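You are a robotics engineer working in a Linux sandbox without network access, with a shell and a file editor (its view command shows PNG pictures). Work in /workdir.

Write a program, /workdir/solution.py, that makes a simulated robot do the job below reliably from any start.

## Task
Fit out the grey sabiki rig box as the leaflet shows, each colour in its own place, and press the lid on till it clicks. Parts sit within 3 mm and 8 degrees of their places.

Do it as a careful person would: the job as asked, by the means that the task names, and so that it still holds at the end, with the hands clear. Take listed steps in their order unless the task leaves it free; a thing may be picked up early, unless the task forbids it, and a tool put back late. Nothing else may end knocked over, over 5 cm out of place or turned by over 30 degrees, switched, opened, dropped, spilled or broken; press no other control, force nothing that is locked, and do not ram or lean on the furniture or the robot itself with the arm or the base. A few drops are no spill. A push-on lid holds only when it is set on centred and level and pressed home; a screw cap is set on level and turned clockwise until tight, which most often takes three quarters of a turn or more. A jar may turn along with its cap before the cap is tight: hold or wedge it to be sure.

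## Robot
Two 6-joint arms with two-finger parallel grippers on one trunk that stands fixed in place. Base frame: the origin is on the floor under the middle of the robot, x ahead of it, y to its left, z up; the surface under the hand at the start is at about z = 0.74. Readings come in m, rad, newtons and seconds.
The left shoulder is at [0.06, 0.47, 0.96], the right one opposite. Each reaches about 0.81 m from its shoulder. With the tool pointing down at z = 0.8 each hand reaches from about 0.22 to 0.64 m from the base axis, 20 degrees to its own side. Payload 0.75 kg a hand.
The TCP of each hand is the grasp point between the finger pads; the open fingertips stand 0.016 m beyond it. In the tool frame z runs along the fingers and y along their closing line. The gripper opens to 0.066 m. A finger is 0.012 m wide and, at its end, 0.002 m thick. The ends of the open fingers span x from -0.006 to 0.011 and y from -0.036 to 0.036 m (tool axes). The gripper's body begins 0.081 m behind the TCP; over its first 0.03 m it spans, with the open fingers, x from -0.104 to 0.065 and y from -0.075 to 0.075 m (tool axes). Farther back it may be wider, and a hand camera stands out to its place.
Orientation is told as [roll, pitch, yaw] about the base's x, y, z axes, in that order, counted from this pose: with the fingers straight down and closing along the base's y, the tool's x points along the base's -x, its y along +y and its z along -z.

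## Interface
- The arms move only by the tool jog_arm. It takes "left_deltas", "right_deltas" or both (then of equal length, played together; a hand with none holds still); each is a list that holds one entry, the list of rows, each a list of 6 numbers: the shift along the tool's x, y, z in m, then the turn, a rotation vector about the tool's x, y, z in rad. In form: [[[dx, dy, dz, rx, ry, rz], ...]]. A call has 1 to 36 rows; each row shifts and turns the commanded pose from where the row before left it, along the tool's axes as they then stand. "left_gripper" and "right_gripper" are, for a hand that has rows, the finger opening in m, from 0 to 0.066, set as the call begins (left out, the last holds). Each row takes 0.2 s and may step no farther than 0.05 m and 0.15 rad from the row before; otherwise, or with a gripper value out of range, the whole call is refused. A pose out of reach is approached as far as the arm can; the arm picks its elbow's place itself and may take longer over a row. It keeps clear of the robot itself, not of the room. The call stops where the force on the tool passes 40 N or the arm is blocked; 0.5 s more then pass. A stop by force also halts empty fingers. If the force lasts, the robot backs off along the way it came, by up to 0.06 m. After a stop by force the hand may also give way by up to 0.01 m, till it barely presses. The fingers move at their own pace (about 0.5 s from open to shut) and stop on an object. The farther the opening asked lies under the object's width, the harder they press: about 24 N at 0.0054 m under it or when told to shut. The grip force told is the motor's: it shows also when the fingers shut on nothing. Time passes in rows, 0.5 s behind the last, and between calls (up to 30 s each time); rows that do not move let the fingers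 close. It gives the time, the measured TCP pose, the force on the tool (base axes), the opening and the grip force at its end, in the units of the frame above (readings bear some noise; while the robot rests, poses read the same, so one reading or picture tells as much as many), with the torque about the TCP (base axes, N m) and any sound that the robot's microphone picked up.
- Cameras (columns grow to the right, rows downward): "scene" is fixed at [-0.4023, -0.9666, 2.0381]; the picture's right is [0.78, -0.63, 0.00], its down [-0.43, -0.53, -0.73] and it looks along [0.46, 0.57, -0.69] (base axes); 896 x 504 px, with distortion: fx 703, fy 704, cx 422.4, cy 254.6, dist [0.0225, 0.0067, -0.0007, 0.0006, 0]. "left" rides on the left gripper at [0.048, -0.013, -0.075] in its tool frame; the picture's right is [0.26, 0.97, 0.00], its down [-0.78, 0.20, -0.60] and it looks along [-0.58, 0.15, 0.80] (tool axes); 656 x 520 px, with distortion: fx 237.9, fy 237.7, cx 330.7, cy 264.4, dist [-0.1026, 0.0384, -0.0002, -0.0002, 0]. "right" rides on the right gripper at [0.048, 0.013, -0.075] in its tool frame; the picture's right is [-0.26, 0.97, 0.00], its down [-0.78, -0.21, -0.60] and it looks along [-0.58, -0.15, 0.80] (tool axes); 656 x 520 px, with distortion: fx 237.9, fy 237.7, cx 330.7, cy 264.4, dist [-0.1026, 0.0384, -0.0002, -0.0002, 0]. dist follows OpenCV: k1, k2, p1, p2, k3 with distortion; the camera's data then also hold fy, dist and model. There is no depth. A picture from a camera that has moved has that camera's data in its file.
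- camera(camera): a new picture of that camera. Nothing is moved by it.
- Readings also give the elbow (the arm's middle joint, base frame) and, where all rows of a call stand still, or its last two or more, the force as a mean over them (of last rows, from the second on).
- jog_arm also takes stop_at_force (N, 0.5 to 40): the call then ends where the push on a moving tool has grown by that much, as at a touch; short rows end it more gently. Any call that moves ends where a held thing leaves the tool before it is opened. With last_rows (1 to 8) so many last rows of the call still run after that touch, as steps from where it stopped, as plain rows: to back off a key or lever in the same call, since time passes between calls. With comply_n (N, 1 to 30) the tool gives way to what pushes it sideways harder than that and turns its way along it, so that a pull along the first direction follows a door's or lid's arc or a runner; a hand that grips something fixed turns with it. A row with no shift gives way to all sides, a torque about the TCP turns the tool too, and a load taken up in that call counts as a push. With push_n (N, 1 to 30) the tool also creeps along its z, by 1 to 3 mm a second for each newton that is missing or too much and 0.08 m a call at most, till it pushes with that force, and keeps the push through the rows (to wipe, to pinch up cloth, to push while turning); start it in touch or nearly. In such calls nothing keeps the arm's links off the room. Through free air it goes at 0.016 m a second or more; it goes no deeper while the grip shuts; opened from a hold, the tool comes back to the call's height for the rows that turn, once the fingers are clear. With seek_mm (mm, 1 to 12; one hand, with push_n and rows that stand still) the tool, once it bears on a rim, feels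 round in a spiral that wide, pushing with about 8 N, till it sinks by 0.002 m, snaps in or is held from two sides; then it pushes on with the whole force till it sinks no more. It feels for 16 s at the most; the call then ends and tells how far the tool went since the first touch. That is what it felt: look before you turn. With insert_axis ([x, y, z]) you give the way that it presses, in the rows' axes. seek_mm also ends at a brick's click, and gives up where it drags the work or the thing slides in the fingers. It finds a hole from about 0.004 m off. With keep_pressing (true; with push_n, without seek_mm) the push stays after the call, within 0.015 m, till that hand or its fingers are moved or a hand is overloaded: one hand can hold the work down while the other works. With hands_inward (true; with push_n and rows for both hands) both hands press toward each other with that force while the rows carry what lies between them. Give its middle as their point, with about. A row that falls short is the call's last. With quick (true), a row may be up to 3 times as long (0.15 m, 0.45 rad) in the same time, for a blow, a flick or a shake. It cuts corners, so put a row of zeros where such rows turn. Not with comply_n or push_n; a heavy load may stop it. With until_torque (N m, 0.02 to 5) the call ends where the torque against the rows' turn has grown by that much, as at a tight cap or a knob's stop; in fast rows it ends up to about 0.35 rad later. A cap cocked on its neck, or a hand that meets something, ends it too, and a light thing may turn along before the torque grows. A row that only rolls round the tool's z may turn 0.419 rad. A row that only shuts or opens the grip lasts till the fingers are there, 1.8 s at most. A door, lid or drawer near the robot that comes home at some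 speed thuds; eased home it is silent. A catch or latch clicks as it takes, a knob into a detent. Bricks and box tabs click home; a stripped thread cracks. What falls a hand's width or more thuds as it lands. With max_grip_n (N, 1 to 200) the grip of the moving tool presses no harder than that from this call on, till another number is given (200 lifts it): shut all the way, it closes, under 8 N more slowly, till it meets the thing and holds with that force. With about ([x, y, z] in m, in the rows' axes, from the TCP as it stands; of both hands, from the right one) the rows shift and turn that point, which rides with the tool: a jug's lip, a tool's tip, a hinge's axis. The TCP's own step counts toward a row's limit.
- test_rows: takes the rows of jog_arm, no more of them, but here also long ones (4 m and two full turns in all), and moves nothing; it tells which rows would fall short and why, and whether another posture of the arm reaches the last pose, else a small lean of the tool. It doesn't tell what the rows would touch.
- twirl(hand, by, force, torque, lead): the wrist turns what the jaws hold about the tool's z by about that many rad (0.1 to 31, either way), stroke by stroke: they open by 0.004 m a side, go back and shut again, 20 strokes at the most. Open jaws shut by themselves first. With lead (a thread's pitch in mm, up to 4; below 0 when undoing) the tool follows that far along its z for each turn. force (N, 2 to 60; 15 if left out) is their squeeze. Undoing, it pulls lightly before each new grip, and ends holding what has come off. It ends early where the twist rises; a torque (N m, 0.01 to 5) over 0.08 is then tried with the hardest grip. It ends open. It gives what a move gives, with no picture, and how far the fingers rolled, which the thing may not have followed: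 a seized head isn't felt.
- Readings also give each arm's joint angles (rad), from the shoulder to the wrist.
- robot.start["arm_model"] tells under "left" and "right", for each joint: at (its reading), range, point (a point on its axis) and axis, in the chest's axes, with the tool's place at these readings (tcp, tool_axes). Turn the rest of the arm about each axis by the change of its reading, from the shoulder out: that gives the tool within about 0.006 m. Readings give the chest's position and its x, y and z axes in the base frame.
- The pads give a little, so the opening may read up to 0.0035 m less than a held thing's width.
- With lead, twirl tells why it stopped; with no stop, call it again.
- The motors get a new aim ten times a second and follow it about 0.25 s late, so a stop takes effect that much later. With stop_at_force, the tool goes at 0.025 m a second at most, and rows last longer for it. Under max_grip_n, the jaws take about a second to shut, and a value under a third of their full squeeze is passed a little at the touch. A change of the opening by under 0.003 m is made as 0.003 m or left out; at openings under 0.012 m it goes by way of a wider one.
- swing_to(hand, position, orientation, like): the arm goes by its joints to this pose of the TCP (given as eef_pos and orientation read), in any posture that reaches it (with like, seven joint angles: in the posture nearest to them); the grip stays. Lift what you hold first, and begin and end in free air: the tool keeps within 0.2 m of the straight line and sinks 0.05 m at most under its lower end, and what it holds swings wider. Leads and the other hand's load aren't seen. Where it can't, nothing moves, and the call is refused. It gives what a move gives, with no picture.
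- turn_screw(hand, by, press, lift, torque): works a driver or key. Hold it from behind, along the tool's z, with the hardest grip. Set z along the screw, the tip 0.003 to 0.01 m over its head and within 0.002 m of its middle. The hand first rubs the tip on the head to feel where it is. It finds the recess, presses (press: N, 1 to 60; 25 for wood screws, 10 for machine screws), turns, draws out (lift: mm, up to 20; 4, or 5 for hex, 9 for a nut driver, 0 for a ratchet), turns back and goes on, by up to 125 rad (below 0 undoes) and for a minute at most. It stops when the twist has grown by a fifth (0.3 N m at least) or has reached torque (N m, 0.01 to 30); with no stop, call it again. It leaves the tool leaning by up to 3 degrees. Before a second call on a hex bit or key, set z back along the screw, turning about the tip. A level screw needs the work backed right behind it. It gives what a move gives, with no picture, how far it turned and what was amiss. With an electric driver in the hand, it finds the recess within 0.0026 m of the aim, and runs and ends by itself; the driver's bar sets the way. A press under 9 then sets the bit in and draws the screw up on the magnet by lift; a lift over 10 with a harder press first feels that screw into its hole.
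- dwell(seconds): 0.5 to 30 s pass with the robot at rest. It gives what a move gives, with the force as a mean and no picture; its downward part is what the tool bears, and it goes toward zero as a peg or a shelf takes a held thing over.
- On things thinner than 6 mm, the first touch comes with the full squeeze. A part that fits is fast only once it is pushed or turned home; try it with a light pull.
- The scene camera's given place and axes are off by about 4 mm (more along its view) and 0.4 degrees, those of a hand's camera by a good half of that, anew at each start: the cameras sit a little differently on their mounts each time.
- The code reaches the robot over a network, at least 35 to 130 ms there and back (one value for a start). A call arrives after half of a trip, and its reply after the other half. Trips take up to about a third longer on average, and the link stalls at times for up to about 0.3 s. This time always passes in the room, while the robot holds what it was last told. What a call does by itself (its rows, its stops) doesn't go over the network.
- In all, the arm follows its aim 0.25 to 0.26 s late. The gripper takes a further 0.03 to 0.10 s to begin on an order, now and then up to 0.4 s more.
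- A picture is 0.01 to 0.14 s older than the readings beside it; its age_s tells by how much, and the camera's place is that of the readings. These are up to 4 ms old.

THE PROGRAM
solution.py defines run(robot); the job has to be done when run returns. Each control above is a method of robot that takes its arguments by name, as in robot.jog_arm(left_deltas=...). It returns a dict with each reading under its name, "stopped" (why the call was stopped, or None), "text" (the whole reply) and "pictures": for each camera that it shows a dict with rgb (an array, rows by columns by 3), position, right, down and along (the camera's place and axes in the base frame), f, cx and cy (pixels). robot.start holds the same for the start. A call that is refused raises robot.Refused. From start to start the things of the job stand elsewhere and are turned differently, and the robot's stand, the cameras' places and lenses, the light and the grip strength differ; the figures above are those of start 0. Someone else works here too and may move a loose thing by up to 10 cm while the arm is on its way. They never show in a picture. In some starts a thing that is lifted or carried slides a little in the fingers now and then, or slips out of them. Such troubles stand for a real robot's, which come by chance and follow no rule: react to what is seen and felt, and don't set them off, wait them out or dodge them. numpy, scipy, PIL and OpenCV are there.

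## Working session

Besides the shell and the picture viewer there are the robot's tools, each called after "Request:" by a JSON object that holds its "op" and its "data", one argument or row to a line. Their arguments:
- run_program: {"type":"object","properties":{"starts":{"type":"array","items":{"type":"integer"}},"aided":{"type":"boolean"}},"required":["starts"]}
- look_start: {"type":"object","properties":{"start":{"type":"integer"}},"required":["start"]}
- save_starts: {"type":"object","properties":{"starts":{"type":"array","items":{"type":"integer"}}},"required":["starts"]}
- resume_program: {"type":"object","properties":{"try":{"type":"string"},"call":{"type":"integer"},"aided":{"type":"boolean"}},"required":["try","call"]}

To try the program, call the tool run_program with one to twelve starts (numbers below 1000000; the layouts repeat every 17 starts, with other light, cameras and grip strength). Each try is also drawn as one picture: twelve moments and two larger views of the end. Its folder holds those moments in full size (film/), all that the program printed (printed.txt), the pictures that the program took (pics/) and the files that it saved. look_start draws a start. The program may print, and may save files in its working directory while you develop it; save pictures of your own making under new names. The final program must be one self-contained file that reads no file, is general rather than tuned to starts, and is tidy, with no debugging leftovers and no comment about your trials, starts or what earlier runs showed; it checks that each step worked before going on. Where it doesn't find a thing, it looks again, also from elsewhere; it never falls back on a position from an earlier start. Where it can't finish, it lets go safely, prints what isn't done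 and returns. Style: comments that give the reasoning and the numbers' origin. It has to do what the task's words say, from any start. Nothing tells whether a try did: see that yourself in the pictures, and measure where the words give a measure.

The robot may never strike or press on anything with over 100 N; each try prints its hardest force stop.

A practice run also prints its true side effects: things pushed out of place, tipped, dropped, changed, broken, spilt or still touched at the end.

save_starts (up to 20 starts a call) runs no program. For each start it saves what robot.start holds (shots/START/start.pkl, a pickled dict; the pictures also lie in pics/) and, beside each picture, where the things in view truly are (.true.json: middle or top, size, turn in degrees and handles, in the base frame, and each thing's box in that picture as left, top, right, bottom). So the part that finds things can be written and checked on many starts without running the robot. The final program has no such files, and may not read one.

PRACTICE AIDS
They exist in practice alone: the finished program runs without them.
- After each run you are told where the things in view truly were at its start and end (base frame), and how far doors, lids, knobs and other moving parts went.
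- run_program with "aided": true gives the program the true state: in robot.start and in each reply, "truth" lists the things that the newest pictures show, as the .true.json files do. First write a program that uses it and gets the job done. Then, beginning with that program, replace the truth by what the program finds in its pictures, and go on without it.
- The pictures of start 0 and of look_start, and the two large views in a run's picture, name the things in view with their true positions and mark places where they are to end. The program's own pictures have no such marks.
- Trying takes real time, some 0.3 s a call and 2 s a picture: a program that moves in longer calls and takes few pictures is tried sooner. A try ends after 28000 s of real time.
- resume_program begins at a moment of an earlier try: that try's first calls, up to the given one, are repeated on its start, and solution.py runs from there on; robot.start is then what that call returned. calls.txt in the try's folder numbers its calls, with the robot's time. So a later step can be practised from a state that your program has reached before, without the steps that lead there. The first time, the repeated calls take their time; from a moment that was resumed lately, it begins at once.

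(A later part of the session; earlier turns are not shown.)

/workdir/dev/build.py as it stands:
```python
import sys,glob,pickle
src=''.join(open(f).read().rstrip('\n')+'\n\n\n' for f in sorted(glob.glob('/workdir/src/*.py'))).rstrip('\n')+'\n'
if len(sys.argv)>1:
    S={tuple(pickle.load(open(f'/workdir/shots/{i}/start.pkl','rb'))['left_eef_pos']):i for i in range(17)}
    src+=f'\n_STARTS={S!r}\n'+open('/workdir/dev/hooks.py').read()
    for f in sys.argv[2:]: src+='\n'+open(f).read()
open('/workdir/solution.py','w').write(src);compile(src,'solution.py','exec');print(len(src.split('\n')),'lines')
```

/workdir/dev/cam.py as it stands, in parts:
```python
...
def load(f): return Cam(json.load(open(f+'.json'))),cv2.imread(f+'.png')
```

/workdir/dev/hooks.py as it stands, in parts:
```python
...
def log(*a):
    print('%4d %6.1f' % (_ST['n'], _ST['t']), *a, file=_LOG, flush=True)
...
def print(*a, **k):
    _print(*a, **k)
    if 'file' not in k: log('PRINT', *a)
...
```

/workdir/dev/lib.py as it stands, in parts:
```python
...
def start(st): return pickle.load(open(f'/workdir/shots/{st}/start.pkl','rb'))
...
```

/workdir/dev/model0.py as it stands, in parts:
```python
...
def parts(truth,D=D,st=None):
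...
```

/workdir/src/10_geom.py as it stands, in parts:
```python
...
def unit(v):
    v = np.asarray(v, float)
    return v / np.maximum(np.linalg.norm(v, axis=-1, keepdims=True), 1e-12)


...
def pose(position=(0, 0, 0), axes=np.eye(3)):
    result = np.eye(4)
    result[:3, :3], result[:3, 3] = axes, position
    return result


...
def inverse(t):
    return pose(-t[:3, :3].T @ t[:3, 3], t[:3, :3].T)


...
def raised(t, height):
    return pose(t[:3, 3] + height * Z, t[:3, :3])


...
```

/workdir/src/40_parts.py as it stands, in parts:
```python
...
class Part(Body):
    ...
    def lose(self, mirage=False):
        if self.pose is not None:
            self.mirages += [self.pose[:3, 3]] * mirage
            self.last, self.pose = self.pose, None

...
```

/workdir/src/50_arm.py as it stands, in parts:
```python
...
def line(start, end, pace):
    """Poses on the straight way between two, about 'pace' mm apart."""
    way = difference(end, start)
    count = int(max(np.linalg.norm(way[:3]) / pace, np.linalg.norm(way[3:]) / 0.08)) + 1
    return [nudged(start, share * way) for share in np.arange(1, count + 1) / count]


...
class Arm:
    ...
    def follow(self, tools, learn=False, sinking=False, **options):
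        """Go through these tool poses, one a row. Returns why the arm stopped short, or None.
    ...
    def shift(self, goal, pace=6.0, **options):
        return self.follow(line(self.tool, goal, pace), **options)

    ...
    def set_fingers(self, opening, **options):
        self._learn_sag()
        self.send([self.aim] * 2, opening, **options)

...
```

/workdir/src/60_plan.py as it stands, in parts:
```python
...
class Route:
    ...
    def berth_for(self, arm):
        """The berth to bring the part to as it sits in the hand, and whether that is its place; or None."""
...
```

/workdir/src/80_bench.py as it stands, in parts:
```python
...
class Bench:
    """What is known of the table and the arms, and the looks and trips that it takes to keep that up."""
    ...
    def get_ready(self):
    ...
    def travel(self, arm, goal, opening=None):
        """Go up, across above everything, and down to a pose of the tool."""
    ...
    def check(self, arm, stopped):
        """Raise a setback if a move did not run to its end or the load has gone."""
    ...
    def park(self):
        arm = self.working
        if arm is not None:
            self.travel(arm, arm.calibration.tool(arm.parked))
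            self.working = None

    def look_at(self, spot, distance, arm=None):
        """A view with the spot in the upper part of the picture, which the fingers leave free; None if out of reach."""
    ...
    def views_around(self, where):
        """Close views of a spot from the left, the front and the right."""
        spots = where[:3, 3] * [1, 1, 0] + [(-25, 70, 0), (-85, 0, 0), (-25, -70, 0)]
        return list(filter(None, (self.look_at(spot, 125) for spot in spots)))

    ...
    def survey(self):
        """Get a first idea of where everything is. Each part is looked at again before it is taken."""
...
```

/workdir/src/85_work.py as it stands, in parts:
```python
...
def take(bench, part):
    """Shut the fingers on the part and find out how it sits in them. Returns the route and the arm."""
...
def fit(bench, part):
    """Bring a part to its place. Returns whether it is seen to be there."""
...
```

```bash
cd /workdir && cat src/20_vision.py; grep -n "^def \|^class \|    def " src/10_geom.py; sed -n '/^def cast/,/^$/p' src/10_geom.py; ls dev; cat dev/lib.py
```

```text
# ------------------------------------------------------------------ pictures

class View:
    """A picture with its lens and the pose of its camera (columns: right, down, along)."""

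    def __init__(self, picture):
        self.rgb = np.asarray(picture["rgb"])[:, :, :3].astype(np.float32)
        self.size = np.array(self.rgb.shape[1::-1])
        self.focal = np.array([picture["f"], picture.get("fy", picture["f"])])
        self.middle = np.array([picture["cx"], picture["cy"]])
        self.lens = np.array(picture.get("dist", np.zeros(5)), float)
        axes = np.array([picture["right"], picture["down"], picture["along"]], float).T
        self.told = pose(1000 * np.array(picture["position"]), squared_up(axes))
        self.pose = self.told
        self.hand = []          # the bodies that ride with the camera and hide part of its picture

    @property
    def eye(self):
        return self.pose[:3, 3]

    def _distort(self, flat):
        k1, k2, p1, p2, k3 = self.lens
        x, y = flat[..., 0], flat[..., 1]
        r = x * x + y * y
        gain = 1 + r * (k1 + r * (k2 + r * k3))
        return np.stack([x * gain + 2 * p1 * x * y + p2 * (r + 2 * x * x),
                         y * gain + p1 * (r + 2 * y * y) + 2 * p2 * x * y], -1)

    def pixels(self, points):
        local = (points - self.eye) @ self.pose[:3, :3]
        return self._distort(local[..., :2] / np.maximum(local[..., 2:], 1.0)) * self.focal + self.middle

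    def rays(self, pixels):
        seen = (np.asarray(pixels, float) - self.middle) / self.focal
        flat = seen.copy()
        for _ in range(12):
            flat += 0.8 * (seen - self._distort(flat))
        return unit(np.concatenate([flat, np.ones_like(flat[..., :1])], -1) @ self.pose[:3, :3].T)

    def shows(self, pixels, margin=3):
        inside = (pixels > margin) & (pixels < (self.size - 1 - margin).astype(np.float32))
        return inside[..., 0] & inside[..., 1]

    def colours(self, pixels):
        return lookup(self.rgb, pixels)

    @functools.lru_cache(maxsize=5)
    def slopes(self, blur):
        """Gradients in x and y of the blurred picture, and that picture."""
        soft = cv2.GaussianBlur(self.rgb, (0, 0), blur)
        return cv2.Sobel(soft, -1, 1, 0, scale=0.125), cv2.Sobel(soft, -1, 0, 1, scale=0.125), soft


def lookup(image, pixels):
    """Bilinear samples of an image at pixel positions of any shape."""
    pixels = np.asarray(pixels, np.float32)
    flat = pixels.reshape(-1, 2)
    padded = np.zeros((len(flat) // 512 * 512 + 512, 2), np.float32)
    padded[:len(flat)] = flat
    found = cv2.remap(image, padded.reshape(-1, 512, 2), None, cv2.INTER_LINEAR, borderMode=cv2.BORDER_REPLICATE)
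    return found.reshape(len(padded), -1)[:len(flat)].reshape(pixels.shape[:-1] + image.shape[2:])


DARK = 12.0     # grey levels added before ratios are taken, so that grain in the shadows is no edge
GLOOM = (50, 42, 35)
SHADOW = 0.6    # the hand's shadow takes up to half of the light off a part


class Edges:
    """The visible edge points of some bodies, each with the change of colour expected across it.

    Colour changes are ratios, so they hold under any brightness and colour cast. With 'shadow',
    either side may also lie in a shadow that deep (a logarithm), such as the hand casts on a part.
    """

    def __init__(self, view, bodies, others, most=1200, side=1.2, shun=(), shadow=0.0):
        points, runs, lots = [], [], []
        for body in bodies:
            shape = body.shape
            facing = ((carry(inverse(body.pose), view.eye) - shape.points) * shape.normals).sum(-1) > 0
            rows = np.flatnonzero((facing[0] != facing[1]) | (facing[0] & shape.sharp))
            points.append(carry(body.pose, shape.points[rows]))
            runs.append(shape.runs[rows] @ body.pose[:3, :3].T)
            lots.append(shape.lots[rows])
        points, runs, lots = map(np.concatenate, (points, runs, lots))
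        pixels = view.pixels(points)
        along = view.pixels(points + runs) - pixels
        length = np.linalg.norm(along, axis=1)
        inside = view.shows(pixels) & ((points - view.eye) @ view.pose[:3, 2] > 10)
        # About one point in 2 px is all that holds news; about half of those picked turn out hidden.
        pitch = max(2.0, np.minimum(length[inside], 8).sum() / (2 * most))
        rows = np.flatnonzero(inside & (lots < length / pitch))
        everything = list(bodies) + list(others) + list(shun)
        distance = np.linalg.norm(points[rows] - view.eye, axis=1)
        rows = rows[cast(everything, view.eye, unit(points[rows] - view.eye))[0] > distance - 0.4]
        across = unit(along[rows])[:, ::-1] * [1, -1]
        _, colour, owner = cast(everything, view.eye, view.rays(
            np.concatenate([pixels[rows] + side * across, pixels[rows] - side * across])))
        change = np.subtract(*np.split(np.log(colour + DARK), 2))
        size = np.linalg.norm(change, axis=1)
        keep = size > 0.12
        if shun:
            # Beside a finger the finger's own outline would be taken for the edge.
            probes = np.concatenate([pixels[rows] + (side + 3) * across, pixels[rows] - (side + 3) * across])
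            keep &= (cast(shun, view.eye, view.rays(probes))[2] < 0).reshape(2, -1).all(0)
        rows = rows[keep]
        self.view, self.points, self.runs, self.size = view, points[rows], runs[rows], size[keep]
        changes = [unit(change)]
        if shadow:
            # The side of a neighbouring part may be all but black in the gap between the two.
            neighbour = (owner >= len(bodies)) & np.array([body.loose for body in everything])[owner]
            gloomy = np.subtract(*np.split(np.log(np.where(neighbour[:, None], GLOOM, colour) + DARK), 2))
            changes += [0.88 * unit(change - shadow), 0.88 * unit(change + shadow), unit(gloomy)]
        self.changes = np.stack(changes, 1)[keep].astype(np.float32)

    def __len__(self):
        return len(self.points)

    def in_picture(self, motion, pivot):
        """Pixels, their derivatives by a step about the pivot, and the directions across the edges."""
        points = carry(motion, self.points)
        pixels = self.view.pixels(points)
        by_shift = np.stack([self.view.pixels(points + 0.1 * axis) - pixels for axis in (X, Y, Z)], -1) / 0.1
        by_turn = np.cross((points - pivot)[:, None], by_shift)
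        across = unit(np.einsum("nij,nj->ni", by_shift, self.runs @ motion[:3, :3].T))[:, ::-1] * [1, -1]
        return pixels, np.concatenate([by_shift, by_turn], -1), across

    def response(self, pixels, across, blur):
        """How much the picture at pixels (points x trials x 2) looks like each edge, from 0 to 1, and the raw slope."""
        gx, gy, soft = (np.ascontiguousarray(lookup(image, pixels).swapaxes(1, 2)) for image in self.view.slopes(blur))
        nx, ny = across.T.astype(np.float32)[:, :, None, None]
        slope = gx * nx + gy * ny
        scale = np.float32(2.5 * np.hypot(blur, 0.8)) / (soft + DARK)       # from a blurred step's slope to its height
        wanted = np.maximum((self.changes @ (slope * scale)).max(1), 0)
        total = ((gx * gx + gy * gy) * scale * scale).sum(1)
        # An edge of another direction or another colour change counts for little.
        strength = wanted * wanted * wanted / (total + 1e-4)
        half = np.minimum(0.25 * self.size, 0.25).astype(np.float32)[:, None]
        return strength ** 2 / (strength ** 2 + half ** 2) * self.view.shows(pixels, 1), (self.changes @ slope).max(1)

    def measure(self, motion, pivot, reach):
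        """Across each point: its derivatives by a step, and the offsets (px) and strengths of the three best edges."""
        pixels, slopes, across = self.in_picture(motion, pivot)
        offsets = np.arange(-np.ceil(reach) - 1, np.ceil(reach) + 2)
        strength, slope = self.response(pixels[:, None] + offsets[:, None] * across[:, None], across,
                                        0.8 if reach < 7 else 1.5)
        before, here, after = slope[:, :-2], slope[:, 1:-1], slope[:, 2:]
        strength = strength[:, 1:-1] * ((here > before) & (here >= after))
        place = (offsets[1:-1] + 0.5 * (before - after) / np.minimum(before + after - 2 * here, -1e-6)).clip(-99, 99)
        best = np.argsort(-strength, axis=1)[:, :3]
        return (np.einsum("ni,nij->nj", across, slopes),
                np.take_along_axis(place, best, 1), np.take_along_axis(strength, best, 1))


class Match:
    """Outcome of a fit: the pose, its covariance, and the share of the expected edges that was seen."""

    def __init__(self, where, cov, score, count):
        self.pose, self.cov, self.score, self.count = where, cov, score, count


RANDOM = np.random.default_rng(0)


def rough_steps(edges, pivot, cov, blurs, keep):
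    """The best few steps from a random search within the covariance, narrowed down blur by blur."""
    values, vectors = np.linalg.eigh(cov)
    root = vectors * np.sqrt(values.clip(0))
    pixels, slopes, across = edges.in_picture(np.eye(4), pivot)
    moves = (slopes @ root).astype(np.float32)
    sway = np.sqrt((moves ** 2).sum(1).mean(0)) + 1e-6          # px moved per standard deviation
    trials = RANDOM.normal(size=(int(np.clip(2 * sway @ sway, 900, 5000)), 6))
    trials[0] = 0
    for blur in blurs:
        places = pixels[:, None].astype(np.float32) + (moves @ trials.T.astype(np.float32)).transpose(0, 2, 1)
        score = edges.response(places, across, blur)[0].mean(0) - 0.004 * (trials ** 2).sum(1)
        ranked = trials[np.argsort(-score)]
        best = []
        for trial in ranked[:200]:
            if len(best) < 6 and all(np.linalg.norm((trial - b) * sway) > 1.5 * blur for b in best):
                best.append(trial)
        jitter = RANDOM.normal(size=(len(best), 60, 6)) * np.minimum(0.6 * blur / sway, 0.6)
        jitter[:, 0] = 0
        trials = (np.array(best)[:, None] + jitter).reshape(-1, 6)
    return [root @ b for b in best[:keep]]


def refine(edge_sets, frame, step, cov, reaches, prior=None):
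    """Fit the pose of a frame that carries the edges, seen in one view or several, starting a step away from it."""
    information = np.linalg.inv(cov)
    prior = frame if prior is None else prior
    now = nudged(frame, step)
    normal, score, count = information, 0.0, sum(map(len, edge_sets))
    if count < 8:
        return Match(now, cov, score, count)
    for reach in reaches:
        found = [edges.measure(now @ inverse(frame), now[:3, 3], reach) for edges in edge_sets if len(edges)]
        jacobian, place, strength = map(np.concatenate, zip(*found))
        off, step = difference(now, prior), np.zeros(6)
        for width in np.geomspace(reach / 2, max(reach / 5, 0.7), 6):
            miss = place - (jacobian @ step)[:, None]
            weight = strength * np.exp(-0.5 * (miss / width) ** 2)
            weight /= weight.sum(1, keepdims=True) + 0.25
            # Neighbouring points share their errors: together they count as 1 px each, not a fraction.
            scale = 1 / max(width, 1.0) ** 2
            normal = information + scale * jacobian.T @ (weight.sum(1)[:, None] * jacobian)
            step = np.linalg.solve(normal, scale * jacobian.T @ (weight * place).sum(1) - information @ off)
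        score = (strength * np.exp(-0.5 * (place - (jacobian @ step)[:, None]) ** 2)).max(1).mean()
        now = nudged(now, step)
    return Match(now, np.linalg.inv(normal), score, count)


def sway_px(edges, pivot, cov):
    """How far the edges may lie off in the picture (root mean square, px)."""
    slopes = edges.in_picture(np.eye(4), pivot)[1]
    return np.sqrt(np.einsum("nij,jk,nik->n", slopes, cov, slopes).mean())


def align(view, bodies, others, frame, cov, **options):
    """Match of the frame that carries the bodies; the bodies themselves are left where they are."""
    edges = Edges(view, bodies, others, 500, **options)
    if len(edges) < 8:
        return Match(frame, cov, 0.0, 0)
    sway = sway_px(edges, frame[:3, 3], cov)
    steps = [np.zeros(6)]
    if sway > 3:
        blurs = [blur for blur in (8.0, 5.0, 3.0, 1.5) if blur < sway / 2.5] or [1.5]
        coarse = Edges(view, bodies, others, 200, side=max(blurs[0] / 1.5, 1.2), **options)
        if len(coarse) >= 8:
            steps += rough_steps(coarse, frame[:3, 3], cov, blurs + [1.5], 3)
    reaches = (8, 4) if sway > 3 else (5,)
    return max((refine([edges], frame, step, cov, reaches) for step in steps), key=lambda m: m.score)


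def fit_body(view, body, others, cov, shun=()):
    """Match of one body near its pose."""
    rough = align(view, [body], others, body.pose, cov, shun=shun, shadow=SHADOW)
    edges = Edges(view, [Body(body.shape, rough.pose)], others, shun=shun, shadow=SHADOW)
    return refine([edges], rough.pose, np.zeros(6), cov, (4, 2.5), prior=body.pose)


def fit_in_stereo(views, body, others, cov):
    """Match of one body in views from several sides, which tell its distance far better than its size in one does."""
    where = body.pose
    for reaches in ((8, 4), (4, 2.5)):
        edge_sets = [Edges(view, [Body(body.shape, where)], others, shun=view.hand, shadow=SHADOW) for view in views]
        match = refine(edge_sets, where, np.zeros(6), cov, reaches, prior=body.pose)
        where = match.pose
    return match


def fit_camera(view, bodies, others, frame, cov, shun=()):
    """Correct the view's pose by bodies that are known to stand still.

    The camera rides on the frame, as do the shunned bodies (the fingers and what they hold);
    all are moved. Returns the match of the frame.
    """
    def ride(world_motion):
        back = inverse(world_motion)
        view.pose = back @ view.pose
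        for body in shun:
            body.pose = back @ body.pose
        return back

    now = ride(align(view, bodies, others, frame, cov, shun=shun).pose @ inverse(frame)) @ frame
    edges = Edges(view, bodies, others, 1500, shun=shun)
    match = refine([edges], now, np.zeros(6), cov, (4, 2.5), prior=now @ inverse(frame) @ now)
    match.pose = ride(match.pose @ inverse(now)) @ now
    return match


23:def unit(v):
28:def rotation(vector):
37:def rotvec(matrix):
41:def pose(position=(0, 0, 0), axes=np.eye(3)):
47:def turn(vector):
51:def inverse(t):
55:def carry(t, points):
59:def squared_up(axes):
64:def nudged(t, step):
69:def difference(a, b):
74:def raised(t, height):
78:def spread(shift, angle, axes=np.eye(3), lever=np.zeros(3)):
91:class Solid:
99:    def __init__(self, rings, colour, smooth=False, drawn=True, shade=0.65):
133:def block(xs, ys, zs, colour, **options):
138:def lathe(profile, colour, at=(0, 0), facets=32, **options):
146:def spot(radius, at, z, colour):
151:class Shape:
154:    def __init__(self, solids):
168:class Body:
173:    def __init__(self, shape, where=np.eye(4)):
177:def cast(bodies, eye, rays):
def cast(bodies, eye, rays):
    """Distance, shaded colour and body index of what each unit ray from the eye meets first."""
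    depth = np.full(len(rays), np.inf)
    colour = np.tile(np.array(BACKGROUND, float), (len(rays), 1))
    owner = np.full(len(rays), -1)
    for index, body in enumerate(bodies):
        shape, origin, local = body.shape, carry(inverse(body.pose), eye), rays @ body.pose[:3, :3]
        toward = shape.centres - origin
        ahead = toward @ local.T
        near = (ahead ** 2 >= ((toward ** 2).sum(1) - shape.radii ** 2)[:, None]) & (ahead > -shape.radii[:, None])
        for solid, candidates in zip(shape.solids, near):
            rows = np.flatnonzero(candidates)
            if not len(rows):
                continue
            slope = solid.normals @ local[rows].T
            reach = (solid.offsets - solid.normals @ origin)[:, None] / np.where(slope == 0, 1e-12, slope)
            entries = np.where(slope < 0, reach, -np.inf)
            entry = entries.max(0)
            hit = (entry > 0) & (entry < np.where(slope < 0, np.inf, reach).min(0)) & (entry < depth[rows])
            rows = rows[hit]
            up = solid.normals[entries[:, hit].argmax(0)] @ body.pose[2, :3]
            depth[rows], owner[rows] = entry[hit], index
            colour[rows] = solid.colour * (solid.shade + (1 - solid.shade) * up.clip(-0.2, 1))[:, None]
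    return depth, colour, owner

D.json
armdata.py
build.py
cam.py
conf.py
dr.sh
e1.py
e2.py
e3.py
e4.py
e5.py
e6.py
e7.py
e8.py
e9.py
ed.py
fake.py
far.py
fitD.py
fitF.py
gi.py
hooks.py
kin.py
ld.sh
lg.sh
lib.py
model0.py
ortho.py
ov.py
pairs.py
reg.py
show.py
sum.py
tconf.py
tconf.sh
tf2.sh
tfind.py
tmc.py
tplan.py
util.py
import os
os.environ['OMP_NUM_THREADS']='1';os.environ['OPENBLAS_NUM_THREADS']='1'
import sys,pickle,json,glob,time
for f in sorted(glob.glob('/workdir/src/*.py')): exec(compile(open(f).read(),f,'exec'))
np.set_printoptions(suppress=True,linewidth=200,precision=2)
def draw(view,edges,sc=2,g=0.7,im=None,col=(0,255,0)):
    if im is None: im=(cv2.resize(view.rgb[:,:,::-1]/255,None,fx=sc,fy=sc,interpolation=cv2.INTER_CUBIC).clip(0,1)**g*255).astype(np.uint8)
    for u in view.pixels(edges.points): 
        x,y=np.round((u+.5)*sc-.5).astype(int);im[max(y,0):y+min(sc,2),max(x,0):x+min(sc,2)]=col
    return im
def truth(st):
    seen={}
    for c in ['scene','right','left']:
        for t in json.load(open(f'/workdir/shots/{st}/pics/000_{c}.true.json'))['things']: seen[(t['name'],tuple(t['centre']))]=t
    return list(seen.values())
def origin(st):
    st%=17;return np.array([480+50*(st==15),10-50*(st==0)+50*(st in(1,8,10,15)),758.])
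def start(st): return pickle.load(open(f'/workdir/shots/{st}/start.pkl','rb'))
def sheet(ims,cols,out='/workdir/tmp/a.png'):
    h=max(i.shape[0] for i in ims);w=max(i.shape[1] for i in ims)
    ims=[cv2.copyMakeBorder(i,0,h-i.shape[0],0,w-i.shape[1],0) for i in ims]
    while len(ims)%cols: ims.append(np.zeros_like(ims[0]))
    cv2.imwrite(out,np.vstack([np.hstack(ims[i:i+cols]) for i in range(0,len(ims),cols)]))
def offline(run,st,n=-1):
    """A bench in the recorded state of a look, with ideal calibration."""
    class R: pass
    r=R();r.start=start(st%17);b=Bench(r);rec=pickle.load(open(f'/workdir/runs/{run}_start{st}/rec.pkl','rb'))['looks']
    rec=rec[n] if n<0 else [x for x in rec if x['n']<=n][-1]
    for a in b.arms: a.calibration=Calibration(a.links,pose(origin(st)),a.q)
    b.fixtures+=[Body(EASEL,T) for T in rec['easel']];b.ground=Terrain(b.fixtures)
    for p,(_,T) in zip(b.parts,rec['parts']): p.pose=T
    return b
```

```bash
cd /workdir && grep -n "    def " src/50_arm.py; sed -n '/    def follow/,/    def swing/p' src/50_arm.py | head -80; python3 - <<'E'
import json
t=json.load(open('/workdir/shots/3/pics/000_scene.true.json'))['things']
print([x for x in t if 'thickest' in x['name']])
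E
```

```text
23:    def __init__(self, start, side):
33:    def forward(self, q):
44:    def reach(self, q):
48:    def stand_in(self, q):
54:    def joints(self, tools):
76:    def __init__(self, links, kit_in_base, q):
88:    def _ends(self, errors):
91:    def tool(self, q, errors=None):
96:    def joints(self, tools):
100:    def _linear(self, q):
107:    def spread(self, q):
110:    def learn(self, q, match):
121:    def loosen(self, share):
130:    def ring(z, x0, x1, y0, y1):
162:    def __init__(self, part, where, width, gap):
183:    def __init__(self, robot, side):
198:    def read(self, reply):
207:    def tool(self):
210:    def fingers(self, tool):
213:    def carried(self, tool):
217:    def load_points(self):
220:    def swing(self, q):
228:    def lose_aim(self):
232:    def send(self, aims, opening=None, **options):
251:    def _band(self, q):
256:    def _learn_sag(self):
266:    def follow(self, tools, learn=False, sinking=False, **options):
292:    def shift(self, goal, pace=6.0, **options):
295:    def land(self, goal, via=(), then=(), **options):
301:    def miss(self, goal, points):
306:    def set_fingers(self, opening, **options):
310:    def bear_down(self, force):
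    def follow(self, tools, learn=False, sinking=False, **options):
        """Go through these tool poses, one a row. Returns why the arm stopped short, or None.

        Turning the shoulder back jerks the hand up by some 5 mm. So in sinking, the other joints stand in for it.
        """
        self._learn_sag()
        now = turned_at = self.q
        # A rolling joint is best commanded to the middle of its play, where the scatter does not move it.
        command = np.where(self.ROLLING, now - self.sag, self.links.joints(self.aim))
        aims, way = [], np.where(self.ROLLING, 0, self.way)
        for goal in self.calibration.joints(np.array(tools)):
            if sinking and way[1] >= 0 and goal[1] < now[1]:
                goal = goal + (now[1] - goal[1]) * self.links.stand_in(now)
            sag, play = self._band(goal)
            onward = (goal - now) * way > 0
            moving = onward | (np.abs(goal - now) > 0.3 * play)     # turning round for less would only add error
            turned_at = np.where(moving & ~onward, now, turned_at)
            way, now = np.where(moving, np.sign(goal - now), way), np.where(moving, goal, now)
            command = np.where(moving, goal - sag + play * way, command)
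            aims.append(self.links.forward(command))
        self.way = way
        stopped = self.send(aims + aims[-1:], **options)
        if learn and not stopped:
            self.lesson = way * (np.abs(now - turned_at) > 2e-3)
        return stopped

    def shift(self, goal, pace=6.0, **options):
        return self.follow(line(self.tool, goal, pace), **options)

    def land(self, goal, via=(), then=(), **options):
        """Come straight down on a pose, which is the one way to reach it within about half a millimetre."""
        above = raised(goal, self.DROP)
        path = list(via) + line(via[-1] if len(via) else self.tool, above, 12) + [above] + line(above, goal, 4)
        return self.follow(path + ([goal] + list(then) if len(then) else []), learn=not len(then), **options)

    def miss(self, goal, points):
        """How far the points (tool axes) lie from where the goal has them: sideways at most, and their mean height."""
        off = carry(self.tool, points) - carry(goal, points)
        return np.linalg.norm(off[:, :2], axis=1).max(), off[:, 2].mean()

    def set_fingers(self, opening, **options):
        self._learn_sag()
        self.send([self.aim] * 2, opening, **options)

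    def bear_down(self, force):
        """Bring the force on the tool toward this many N, straight up.

        A command that just lies deeper would also push sideways, since the arm is stiffest along its length.
        So each joint is led by the torque that is still missing there.
        """
        tip = self.links.forward(self.q) @ pose(TIPS.mean(0))
        levers = [(self.links.forward(self.q + 1e-4 * e) @ pose(TIPS.mean(0)) - tip)[:3, 3] / 0.1 for e in np.eye(6)]
        lead = np.array(levers) @ (self.force - force * Z) / self.STIFFNESS
        command = self.links.joints(self.aim)
        return self.send([self.links.forward(command + share * lead) for share in (0.5, 1, 1, 1)])
[{'name': 'thickest pencil sinker', 'centre': [0.325, 0.28, 0.783], 'size': [0.016, 0.016, 0.043], 'yaw': -90.0, 'tilt': 0, 'foot_top_z': [0.761, 0.804], 'box': [340, 265, 347, 277]}]
```

```bash
cd /workdir && cat > dev/e10.py <<'E'
def experiment(robot):
    b = Bench(robot); b.get_ready(); b.survey()
    rng = np.random.default_rng(int(robot.start['pictures']['scene']['rgb'].sum()))
    _REC['cases'] = []
    def refs():
        return [v.rec['n'] for v in (b.look_at((5, y), 125) for y in (75, 0, -75)) if v]
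    empty = refs()
    rack = b.parts[0]
    if not fit(b, rack): return
    before = refs()
    for s in b.parts[1:5]:
        try:
            route, arm = take(b, s)
            x, y = (rng.uniform(-42, -18), rng.uniform(15, 100)) if rng.random() < 0.7 else (rng.uniform(-45, -5), rng.uniform(-20, 100))
            now = arm.tool @ arm.load.pose
            choice = route.berth_for(arm)
            tool = pose(np.r_[x, y, 34 + 21.5 + rng.uniform(10, 18)] - choice[0].pose[:3, 3]) @ choice[0].pose @ inverse(arm.load.pose)
            way = unit([0.45, -1, 0])
            moving = rng.random() < 0.6
            b.travel(arm, pose(-way * 14 * moving) @ tool)
            if moving: arm.follow(line(arm.tool, pose(way * 20) @ tool, 12), opening=arm.gap + 12)
            else: arm.set_fingers(arm.gap + 12)
            s.pose, arm.load = tool @ arm.load.pose, None
            s.lose()
            b.check(arm, arm.shift(raised(arm.tool, 30)))
            after = refs()
            around = [v.rec['n'] for v in b.views_around(s.last)]
            name = {16: 'thickest', 14: 'thick', 12: 'thin', 10: 'thinnest'}[int(s.name[:2])] + ' pencil sinker'
            t = dict(_ST['truth'][name]); t['kit'] = 1000 * np.array(t['centre']) - _ST['origin']
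            _REC['cases'].append(dict(name=s.name, last=s.last, empty=empty, before=before, after=after, around=around, truth=t))
            log('CASE', s.name, 'moving' * moving, s.last[:3, 3].round(), '->', t['kit'], t['yaw'], t['tilt'])
            before = after
        except Setback as e:
            log('SETBACK', e); arm.load = None
    b.park()
E
python3 dev/build.py dev dev/e10.py
```

```text
2535 lines
```

Request:
{"op": "run_program", "data": {
  "starts": [240,241,242,243,244,245,246,247],
  "aided": true
}}

```text
start 240: the program ran to its end; ended at 140 s after 63 calls; force stops 0; side effects: rb thickest on the floor; picture: runs/032_start240/film.png
truly, at the start (base frame, m): sinker rack middle [0.328, 0.04, 0.773], turned -24.0 degrees; thinnest pencil sinker middle [0.325, 0.24, 0.783], turned -90.0 degrees; thin pencil sinker middle [0.325, 0.32, 0.783], turned -90.0 degrees; thick pencil sinker middle [0.325, 0.2, 0.783], turned -90.0 degrees; thickest pencil sinker middle [0.325, 0.28, 0.783], turned -90.0 degrees; long divider middle [0.56, -0.24, 0.774], turned -90.0 degrees; short divider middle [0.34, -0.01, 0.775], turned -90.0 degrees; short divider middle [0.34, -0.055, 0.775], turned -90.0 degrees; green bead tube middle [0.32, -0.171, 0.781], turned 0.0 degrees; pink bead tube middle [0.573, 0.06, 0.781], turned 85.0 degrees; snap carton middle [0.368, -0.157, 0.782], turned 12.0 degrees; red rig winder middle [0.465, 0.229, 0.784], turned 0.0 degrees; orange rig winder middle [0.465, 0.331, 0.784], turned 0.0 degrees; yellow rig winder middle [0.465, 0.161, 0.784], turned 0.0 degrees; green rig winder middle [0.465, 0.297, 0.784], turned 0.0 degrees; teal rig winder middle [0.465, 0.365, 0.784], turned 0.0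 degrees
truly, at the end (base frame, m): sinker rack middle [0.448, 0.068, 0.777], turned -90.0 degrees; thinnest pencil sinker middle [0.325, 0.24, 0.783], turned -90.0 degrees; thin pencil sinker middle [0.325, 0.32, 0.783], turned -90.0 degrees; thick pencil sinker middle [0.325, 0.2, 0.783], turned -90.0 degrees; thickest pencil sinker middle [0.24, 0.248, 0.008], turned -81.0 degrees; long divider middle [0.56, -0.24, 0.774], turned -90.0 degrees; short divider middle [0.34, -0.01, 0.775], turned -90.0 degrees; short divider middle [0.34, -0.055, 0.775], turned -90.0 degrees; green bead tube middle [0.32, -0.171, 0.781], turned 0.0 degrees; pink bead tube middle [0.573, 0.06, 0.781], turned 85.0 degrees; snap carton middle [0.368, -0.157, 0.782], turned 12.0 degrees; red rig winder middle [0.465, 0.229, 0.785], turned 0.0 degrees; orange rig winder middle [0.465, 0.331, 0.785], turned 0.0 degrees; yellow rig winder middle [0.465, 0.161, 0.785], turned 0.0 degrees; green rig winder middle [0.465, 0.297, 0.785], turned 0.0 degrees; teal rig winder middle [0.465, 0.365, 0.785], turned 0.0 degrees
Traceback (most recent call last):
  File "solution.py", line 2494, in run
    globals().get('experiment', _run)(robot)
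    ~~~~~~~~~~~~~~~~~~~~~~~~~~~~~~~~~^^^^^^^
  File "solution.py", line 2528, in experiment
    t = dict(_ST['truth'][name]); t['kit'] = 1000 * np.array(t['centre']) - _ST['origin']
                                                                            ~~~^^^^^^^^^^
KeyError: 'origin'

start 241: the program ran to its end; ended at 144 s after 66 calls; force stops 0; side effects: none; picture: runs/032_start241/film.png
truly, at the start (base frame, m): sinker rack middle [0.318, 0.052, 0.773], turned 171.0 degrees; thinnest pencil sinker middle [0.325, 0.24, 0.783], turned -90.0 degrees; thin pencil sinker middle [0.325, 0.32, 0.783], turned -90.0 degrees; thick pencil sinker middle [0.325, 0.2, 0.783], turned -90.0 degrees; thickest pencil sinker middle [0.325, 0.28, 0.783], turned -90.0 degrees; long divider middle [0.56, -0.24, 0.774], turned -90.0 degrees; short divider middle [0.34, -0.01, 0.775], turned -90.0 degrees; short divider middle [0.34, -0.055, 0.775], turned -90.0 degrees; green bead tube middle [0.615, -0.215, 0.751], turned 71.0 degrees; pink bead tube middle [0.388, -0.086, 0.781], turned 53.0 degrees; snap carton middle [0.33, -0.114, 0.782], turned -69.0 degrees; red rig winder middle [0.465, 0.229, 0.784], turned 0.0 degrees; orange rig winder middle [0.465, 0.331, 0.784], turned 0.0 degrees; yellow rig winder middle [0.465, 0.161, 0.784], turned 0.0 degrees; green rig winder middle [0.465, 0.297, 0.784], turned 0.0 degrees; teal rig winder middle [0.465, 0.365, 0.784], turned 0.0 degrees
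truly, at the end (base frame, m): sinker rack middle [0.448, 0.067, 0.777], turned -90.0 degrees; thinnest pencil sinker middle [0.325, 0.24, 0.783], turned -90.0 degrees; thin pencil sinker middle [0.325, 0.32, 0.783], turned -90.0 degrees; thick pencil sinker middle [0.325, 0.2, 0.783], turned -90.0 degrees; thickest pencil sinker middle [0.444, 0.044, 0.8], turned -179.0 degrees; long divider middle [0.56, -0.24, 0.774], turned -90.0 degrees; short divider middle [0.34, -0.01, 0.775], turned -90.0 degrees; short divider middle [0.34, -0.055, 0.775], turned -90.0 degrees; green bead tube middle [0.615, -0.215, 0.751], turned 71.0 degrees; pink bead tube middle [0.388, -0.086, 0.781], turned 54.0 degrees; snap carton middle [0.33, -0.114, 0.782], turned -69.0 degrees; red rig winder middle [0.465, 0.229, 0.785], turned 0.0 degrees; orange rig winder middle [0.465, 0.331, 0.785], turned 0.0 degrees; yellow rig winder middle [0.465, 0.161, 0.785], turned 0.0 degrees; green rig winder middle [0.465, 0.297, 0.785], turned 0.0 degrees; teal rig winder middle [0.465, 0.365, 0.785], turned 0.0 degrees
Traceback (most recent call last):
  File "solution.py", line 2494, in run
    globals().get('experiment', _run)(robot)
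    ~~~~~~~~~~~~~~~~~~~~~~~~~~~~~~~~~^^^^^^^
  File "solution.py", line 2528, in experiment
    t = dict(_ST['truth'][name]); t['kit'] = 1000 * np.array(t['centre']) - _ST['origin']
                                                                            ~~~^^^^^^^^^^
KeyError: 'origin'

start 242: the program ran to its end; ended at 142 s after 66 calls; force stops 0; side effects: none; picture: runs/032_start242/film.png
truly, at the start (base frame, m): sinker rack middle [0.327, 0.063, 0.773], turned -177.0 degrees; thinnest pencil sinker middle [0.325, 0.24, 0.783], turned -90.0 degrees; thin pencil sinker middle [0.325, 0.32, 0.783], turned -90.0 degrees; thick pencil sinker middle [0.325, 0.2, 0.783], turned -90.0 degrees; thickest pencil sinker middle [0.325, 0.28, 0.783], turned -90.0 degrees; long divider middle [0.56, -0.24, 0.774], turned -90.0 degrees; short divider middle [0.34, -0.01, 0.775], turned -90.0 degrees; short divider middle [0.34, -0.055, 0.775], turned -90.0 degrees; green bead tube middle [0.611, -0.258, 0.763], turned -140.0 degrees; pink bead tube middle [0.61, -0.077, 0.751], turned -72.0 degrees; snap carton middle [0.316, -0.241, 0.782], turned -24.0 degrees; red rig winder middle [0.465, 0.229, 0.784], turned 0.0 degrees; orange rig winder middle [0.465, 0.331, 0.784], turned 0.0 degrees; yellow rig winder middle [0.465, 0.161, 0.784], turned 0.0 degrees; green rig winder middle [0.465, 0.297, 0.784], turned 0.0 degrees; teal rig winder middle [0.465, 0.365, 0.784], turned 0.0 degrees
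truly, at the end (base frame, m): sinker rack middle [0.448, 0.069, 0.777], turned -90.0 degrees; thinnest pencil sinker middle [0.325, 0.24, 0.783], turned -90.0 degrees; thin pencil sinker middle [0.325, 0.32, 0.783], turned -90.0 degrees; thick pencil sinker middle [0.325, 0.2, 0.783], turned -90.0 degrees; thickest pencil sinker middle [0.466, -0.01, 0.78], turned 177.0 degrees; long divider middle [0.56, -0.24, 0.774], turned -90.0 degrees; short divider middle [0.34, -0.01, 0.775], turned -90.0 degrees; short divider middle [0.34, -0.055, 0.775], turned -90.0 degrees; green bead tube middle [0.611, -0.258, 0.763], turned -140.0 degrees; pink bead tube middle [0.61, -0.077, 0.751], turned -72.0 degrees; snap carton middle [0.316, -0.241, 0.782], turned -24.0 degrees; red rig winder middle [0.465, 0.229, 0.785], turned 0.0 degrees; orange rig winder middle [0.465, 0.331, 0.785], turned 0.0 degrees; yellow rig winder middle [0.465, 0.161, 0.785], turned 0.0 degrees; green rig winder middle [0.465, 0.297, 0.785], turned 0.0 degrees; teal rig winder middle [0.465, 0.365, 0.785], turned 0.0 degrees
Traceback (most recent call last):
  File "solution.py", line 2494, in run
    globals().get('experiment', _run)(robot)
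    ~~~~~~~~~~~~~~~~~~~~~~~~~~~~~~~~~^^^^^^^
  File "solution.py", line 2528, in experiment
    t = dict(_ST['truth'][name]); t['kit'] = 1000 * np.array(t['centre']) - _ST['origin']
                                                                            ~~~^^^^^^^^^^
KeyError: 'origin'

start 243: the program ran to its end; ended at 142 s after 67 calls; force stops 0; side effects: none; picture: runs/032_start243/film.png
truly, at the start (base frame, m): sinker rack middle [0.34, 0.085, 0.773], turned -90.0 degrees; thinnest pencil sinker middle [0.325, 0.24, 0.783], turned -90.0 degrees; thin pencil sinker middle [0.325, 0.32, 0.783], turned -90.0 degrees; thick pencil sinker middle [0.325, 0.2, 0.783], turned -90.0 degrees; thickest pencil sinker middle [0.325, 0.28, 0.783], turned -90.0 degrees; long divider middle [0.56, -0.24, 0.774], turned -90.0 degrees; short divider middle [0.34, -0.01, 0.775], turned -90.0 degrees; short divider middle [0.34, -0.055, 0.775], turned -90.0 degrees; green bead tube middle [0.58, -0.009, 0.781], turned -176.0 degrees; pink bead tube middle [0.392, -0.046, 0.781], turned -4.0 degrees; snap carton middle [0.353, -0.179, 0.782], turned -116.0 degrees; red rig winder middle [0.465, 0.229, 0.784], turned 0.0 degrees; orange rig winder middle [0.465, 0.331, 0.784], turned 0.0 degrees; yellow rig winder middle [0.465, 0.161, 0.784], turned 0.0 degrees; green rig winder middle [0.465, 0.297, 0.784], turned 0.0 degrees; teal rig winder middle [0.465, 0.365, 0.784], turned 0.0 degrees
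truly, at the end (base frame, m): sinker rack middle [0.448, 0.068, 0.777], turned -90.0 degrees; thinnest pencil sinker middle [0.325, 0.24, 0.783], turned -90.0 degrees; thin pencil sinker middle [0.325, 0.32, 0.783], turned -90.0 degrees; thick pencil sinker middle [0.325, 0.2, 0.783], turned -90.0 degrees; thickest pencil sinker middle [0.148, 0.099, 0.054], turned 34.0 degrees; long divider middle [0.56, -0.24, 0.774], turned -90.0 degrees; short divider middle [0.34, -0.01, 0.775], turned -90.0 degrees; short divider middle [0.34, -0.055, 0.775], turned -90.0 degrees; green bead tube middle [0.58, -0.009, 0.781], turned -176.0 degrees; pink bead tube middle [0.392, -0.046, 0.781], turned -4.0 degrees; snap carton middle [0.353, -0.179, 0.782], turned -116.0 degrees; red rig winder middle [0.465, 0.229, 0.785], turned 0.0 degrees; orange rig winder middle [0.465, 0.331, 0.785], turned 0.0 degrees; yellow rig winder middle [0.465, 0.161, 0.785], turned 0.0 degrees; green rig winder middle [0.465, 0.297, 0.785], turned 0.0 degrees; teal rig winder middle [0.465, 0.365, 0.785], turned 0.0 degrees
Traceback (most recent call last):
  File "solution.py", line 2494, in run
    globals().get('experiment', _run)(robot)
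    ~~~~~~~~~~~~~~~~~~~~~~~~~~~~~~~~~^^^^^^^
  File "solution.py", line 2528, in experiment
    t = dict(_ST['truth'][name]); t['kit'] = 1000 * np.array(t['centre']) - _ST['origin']
                                                                            ~~~^^^^^^^^^^
KeyError: 'origin'

start 244: the program ran to its end; ended at 137 s after 63 calls; force stops 0; side effects: none; picture: runs/032_start244/film.png
truly, at the start (base frame, m): sinker rack middle [0.351, 0.075, 0.773], turned -95.0 degrees; thinnest pencil sinker middle [0.325, 0.24, 0.783], turned -90.0 degrees; thin pencil sinker middle [0.325, 0.32, 0.783], turned -90.0 degrees; thick pencil sinker middle [0.325, 0.2, 0.783], turned -90.0 degrees; thickest pencil sinker middle [0.325, 0.28, 0.783], turned -90.0 degrees; long divider middle [0.56, -0.24, 0.774], turned -90.0 degrees; short divider middle [0.34, -0.01, 0.775], turned -90.0 degrees; short divider middle [0.34, -0.055, 0.775], turned -90.0 degrees; green bead tube middle [0.606, -0.225, 0.763], turned 88.0 degrees; pink bead tube middle [0.358, -0.081, 0.781], turned 178.0 degrees; snap carton middle [0.368, -0.203, 0.782], turned -64.0 degrees; red rig winder middle [0.465, 0.229, 0.784], turned 0.0 degrees; orange rig winder middle [0.465, 0.331, 0.784], turned 0.0 degrees; yellow rig winder middle [0.465, 0.161, 0.784], turned 0.0 degrees; green rig winder middle [0.465, 0.297, 0.784], turned 0.0 degrees; teal rig winder middle [0.465, 0.365, 0.784], turned 0.0 degrees
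truly, at the end (base frame, m): sinker rack middle [0.448, 0.068, 0.777], turned -89.0 degrees; thinnest pencil sinker middle [0.325, 0.24, 0.783], turned -90.0 degrees; thick pencil sinker middle [0.325, 0.2, 0.783], turned -90.0 degrees; thickest pencil sinker middle [0.518, 0.083, 0.786], turned -177.0 degrees; long divider middle [0.56, -0.24, 0.774], turned -90.0 degrees; short divider middle [0.34, -0.01, 0.775], turned -90.0 degrees; short divider middle [0.34, -0.055, 0.775], turned -90.0 degrees; green bead tube middle [0.606, -0.225, 0.763], turned 88.0 degrees; pink bead tube middle [0.358, -0.081, 0.781], turned 178.0 degrees; snap carton middle [0.368, -0.203, 0.782], turned -64.0 degrees; red rig winder middle [0.465, 0.229, 0.784], turned 0.0 degrees; orange rig winder middle [0.465, 0.331, 0.784], turned 0.0 degrees; yellow rig winder middle [0.465, 0.161, 0.784], turned 0.0 degrees; green rig winder middle [0.465, 0.297, 0.784], turned 0.0 degrees; teal rig winder middle [0.465, 0.365, 0.784], turned 0.0 degrees; blue rig winder middle [0.465, 0.195, 0.784], turned 0.0 degrees
Traceback (most recent call last):
  File "solution.py", line 2494, in run
    globals().get('experiment', _run)(robot)
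    ~~~~~~~~~~~~~~~~~~~~~~~~~~~~~~~~~^^^^^^^
  File "solution.py", line 2528, in experiment
    t = dict(_ST['truth'][name]); t['kit'] = 1000 * np.array(t['centre']) - _ST['origin']
                                                                            ~~~^^^^^^^^^^
KeyError: 'origin'

start 245: the program ran to its end; ended at 174 s after 78 calls; force stops 0; side effects: none; picture: runs/032_start245/film.png
truly, at the start (base frame, m): sinker rack middle [0.388, 0.02, 0.773], turned 92.0 degrees; thinnest pencil sinker middle [0.325, 0.24, 0.783], turned -90.0 degrees; thin pencil sinker middle [0.325, 0.32, 0.783], turned -90.0 degrees; thick pencil sinker middle [0.325, 0.2, 0.783], turned -90.0 degrees; thickest pencil sinker middle [0.325, 0.28, 0.783], turned -90.0 degrees; long divider middle [0.56, -0.24, 0.774], turned -90.0 degrees; short divider middle [0.34, -0.01, 0.775], turned -90.0 degrees; short divider middle [0.34, -0.055, 0.775], turned -90.0 degrees; green bead tube middle [0.317, -0.097, 0.781], turned -87.0 degrees; pink bead tube middle [0.357, -0.115, 0.781], turned -143.0 degrees; snap carton middle [0.351, -0.248, 0.782], turned -155.0 degrees; red rig winder middle [0.465, 0.229, 0.784], turned 0.0 degrees; orange rig winder middle [0.465, 0.331, 0.784], turned 0.0 degrees; yellow rig winder middle [0.465, 0.161, 0.784], turned 0.0 degrees; green rig winder middle [0.465, 0.297, 0.784], turned 0.0 degrees; teal rig winder middle [0.465, 0.365, 0.784], turned 0.0 degrees
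truly, at the end (base frame, m): sinker rack middle [0.448, 0.069, 0.777], turned -90.0 degrees; thinnest pencil sinker middle [0.325, 0.24, 0.783], turned -90.0 degrees; thin pencil sinker middle [0.325, 0.32, 0.783], turned -90.0 degrees; thick pencil sinker middle [0.325, 0.2, 0.783], turned -90.0 degrees; thickest pencil sinker middle [0.392, 0.087, 0.766], turned -76.0 degrees; long divider middle [0.56, -0.24, 0.774], turned -90.0 degrees; short divider middle [0.34, -0.01, 0.775], turned -90.0 degrees; short divider middle [0.34, -0.055, 0.775], turned -90.0 degrees; green bead tube middle [0.317, -0.097, 0.781], turned -87.0 degrees; pink bead tube middle [0.357, -0.115, 0.781], turned -143.0 degrees; snap carton middle [0.351, -0.248, 0.782], turned -155.0 degrees; red rig winder middle [0.465, 0.229, 0.785], turned 0.0 degrees; orange rig winder middle [0.465, 0.331, 0.785], turned 0.0 degrees; yellow rig winder middle [0.465, 0.161, 0.785], turned 0.0 degrees; green rig winder middle [0.465, 0.297, 0.785], turned 0.0 degrees; teal rig winder middle [0.465, 0.365, 0.785], turned 0.0 degrees
Traceback (most recent call last):
  File "solution.py", line 2494, in run
    globals().get('experiment', _run)(robot)
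    ~~~~~~~~~~~~~~~~~~~~~~~~~~~~~~~~~^^^^^^^
  File "solution.py", line 2528, in experiment
    t = dict(_ST['truth'][name]); t['kit'] = 1000 * np.array(t['centre']) - _ST['origin']
                                                                            ~~~^^^^^^^^^^
KeyError: 'origin'

start 246: the program ran to its end; ended at 157 s after 76 calls; force stops 0; side effects: none; picture: runs/032_start246/film.png
truly, at the start (base frame, m): sinker rack middle [0.34, 0.135, 0.773], turned -90.0 degrees; thinnest pencil sinker middle [0.325, 0.29, 0.783], turned -90.0 degrees; thin pencil sinker middle [0.325, 0.37, 0.783], turned -90.0 degrees; thick pencil sinker middle [0.325, 0.25, 0.783], turned -90.0 degrees; thickest pencil sinker middle [0.325, 0.33, 0.783], turned -90.0 degrees; long divider middle [0.56, -0.19, 0.774], turned -90.0 degrees; short divider middle [0.34, 0.04, 0.775], turned -90.0 degrees; short divider middle [0.34, -0.005, 0.775], turned -90.0 degrees; green bead tube middle [0.324, -0.128, 0.781], turned 10.0 degrees; pink bead tube middle [0.564, 0.101, 0.781], turned 34.0 degrees; snap carton middle [0.331, -0.083, 0.782], turned -105.0 degrees; red rig winder middle [0.465, 0.279, 0.784], turned 0.0 degrees; orange rig winder middle [0.465, 0.381, 0.784], turned 0.0 degrees; yellow rig winder middle [0.465, 0.211, 0.784], turned 0.0 degrees; green rig winder middle [0.465, 0.347, 0.784], turned 0.0 degrees; teal rig winder middle [0.465, 0.415, 0.784], turned 0.0 degrees
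truly, at the end (base frame, m): sinker rack middle [0.448, 0.118, 0.777], turned -90.0 degrees; thinnest pencil sinker middle [0.325, 0.29, 0.783], turned -90.0 degrees; thin pencil sinker middle [0.325, 0.37, 0.783], turned -90.0 degrees; thick pencil sinker middle [0.325, 0.25, 0.783], turned -90.0 degrees; thickest pencil sinker middle [0.455, 0.113, 0.814], turned -90.0 degrees; long divider middle [0.56, -0.19, 0.774], turned -90.0 degrees; short divider middle [0.34, 0.04, 0.775], turned -90.0 degrees; short divider middle [0.34, -0.005, 0.775], turned -90.0 degrees; green bead tube middle [0.324, -0.128, 0.781], turned 10.0 degrees; pink bead tube middle [0.564, 0.101, 0.781], turned 34.0 degrees; snap carton middle [0.331, -0.083, 0.782], turned -105.0 degrees; red rig winder middle [0.465, 0.279, 0.784], turned 0.0 degrees; orange rig winder middle [0.465, 0.381, 0.784], turned 0.0 degrees; yellow rig winder middle [0.465, 0.211, 0.784], turned 0.0 degrees; green rig winder middle [0.465, 0.347, 0.784], turned 0.0 degrees; teal rig winder middle [0.465, 0.415, 0.784], turned 0.0 degrees
Traceback (most recent call last):
  File "solution.py", line 2494, in run
    globals().get('experiment', _run)(robot)
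    ~~~~~~~~~~~~~~~~~~~~~~~~~~~~~~~~~^^^^^^^
  File "solution.py", line 2528, in experiment
    t = dict(_ST['truth'][name]); t['kit'] = 1000 * np.array(t['centre']) - _ST['origin']
                                                                            ~~~^^^^^^^^^^
KeyError: 'origin'

start 247: the program ran to its end; ended at 178 s after 83 calls; force stops 0; side effects: none; picture: runs/032_start247/film.png
truly, at the start (base frame, m): sinker rack middle [0.38, 0.062, 0.773], turned -78.0 degrees; thinnest pencil sinker middle [0.325, 0.24, 0.783], turned -90.0 degrees; thin pencil sinker middle [0.325, 0.32, 0.783], turned -90.0 degrees; thick pencil sinker middle [0.325, 0.2, 0.783], turned -90.0 degrees; thickest pencil sinker middle [0.325, 0.28, 0.783], turned -90.0 degrees; long divider middle [0.56, -0.24, 0.774], turned -90.0 degrees; short divider middle [0.34, -0.01, 0.775], turned -90.0 degrees; short divider middle [0.34, -0.055, 0.775], turned -90.0 degrees; green bead tube middle [0.35, -0.153, 0.781], turned 69.0 degrees; pink bead tube middle [0.376, -0.22, 0.781], turned 177.0 degrees; snap carton middle [0.385, -0.03, 0.782], turned -2.0 degrees; red rig winder middle [0.465, 0.229, 0.784], turned 0.0 degrees; orange rig winder middle [0.465, 0.331, 0.784], turned 0.0 degrees; yellow rig winder middle [0.465, 0.161, 0.784], turned 0.0 degrees; green rig winder middle [0.465, 0.297, 0.784], turned 0.0 degrees; teal rig winder middle [0.465, 0.365, 0.784], turned 0.0 degrees
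truly, at the end (base frame, m): sinker rack middle [0.448, 0.069, 0.777], turned -90.0 degrees; thin pencil sinker middle [0.325, 0.32, 0.783], turned -90.0 degrees; thick pencil sinker middle [0.476, 0.074, 0.785], turned 180.0 degrees; thickest pencil sinker middle [0.325, 0.28, 0.783], turned -91.0 degrees; long divider middle [0.56, -0.24, 0.774], turned -90.0 degrees; short divider middle [0.34, -0.01, 0.775], turned -90.0 degrees; short divider middle [0.34, -0.055, 0.775], turned -90.0 degrees; green bead tube middle [0.35, -0.153, 0.781], turned 69.0 degrees; pink bead tube middle [0.376, -0.22, 0.781], turned 177.0 degrees; snap carton middle [0.385, -0.03, 0.782], turned -2.0 degrees; red rig winder middle [0.465, 0.229, 0.785], turned 0.0 degrees; orange rig winder middle [0.465, 0.331, 0.785], turned 0.0 degrees; yellow rig winder middle [0.465, 0.161, 0.785], turned 0.0 degrees; green rig winder middle [0.465, 0.297, 0.785], turned 0.0 degrees; teal rig winder middle [0.465, 0.365, 0.785], turned 0.0 degrees; blue rig winder middle [0.465, 0.195, 0.785], turned 0.0 degrees
Traceback (most recent call last):
  File "solution.py", line 2494, in run
    globals().get('experiment', _run)(robot)
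    ~~~~~~~~~~~~~~~~~~~~~~~~~~~~~~~~~^^^^^^^
  File "solution.py", line 2528, in experiment
    t = dict(_ST['truth'][name]); t['kit'] = 1000 * np.array(t['centre']) - _ST['origin']
                                                                            ~~~^^^^^^^^^^
KeyError: 'origin'
```

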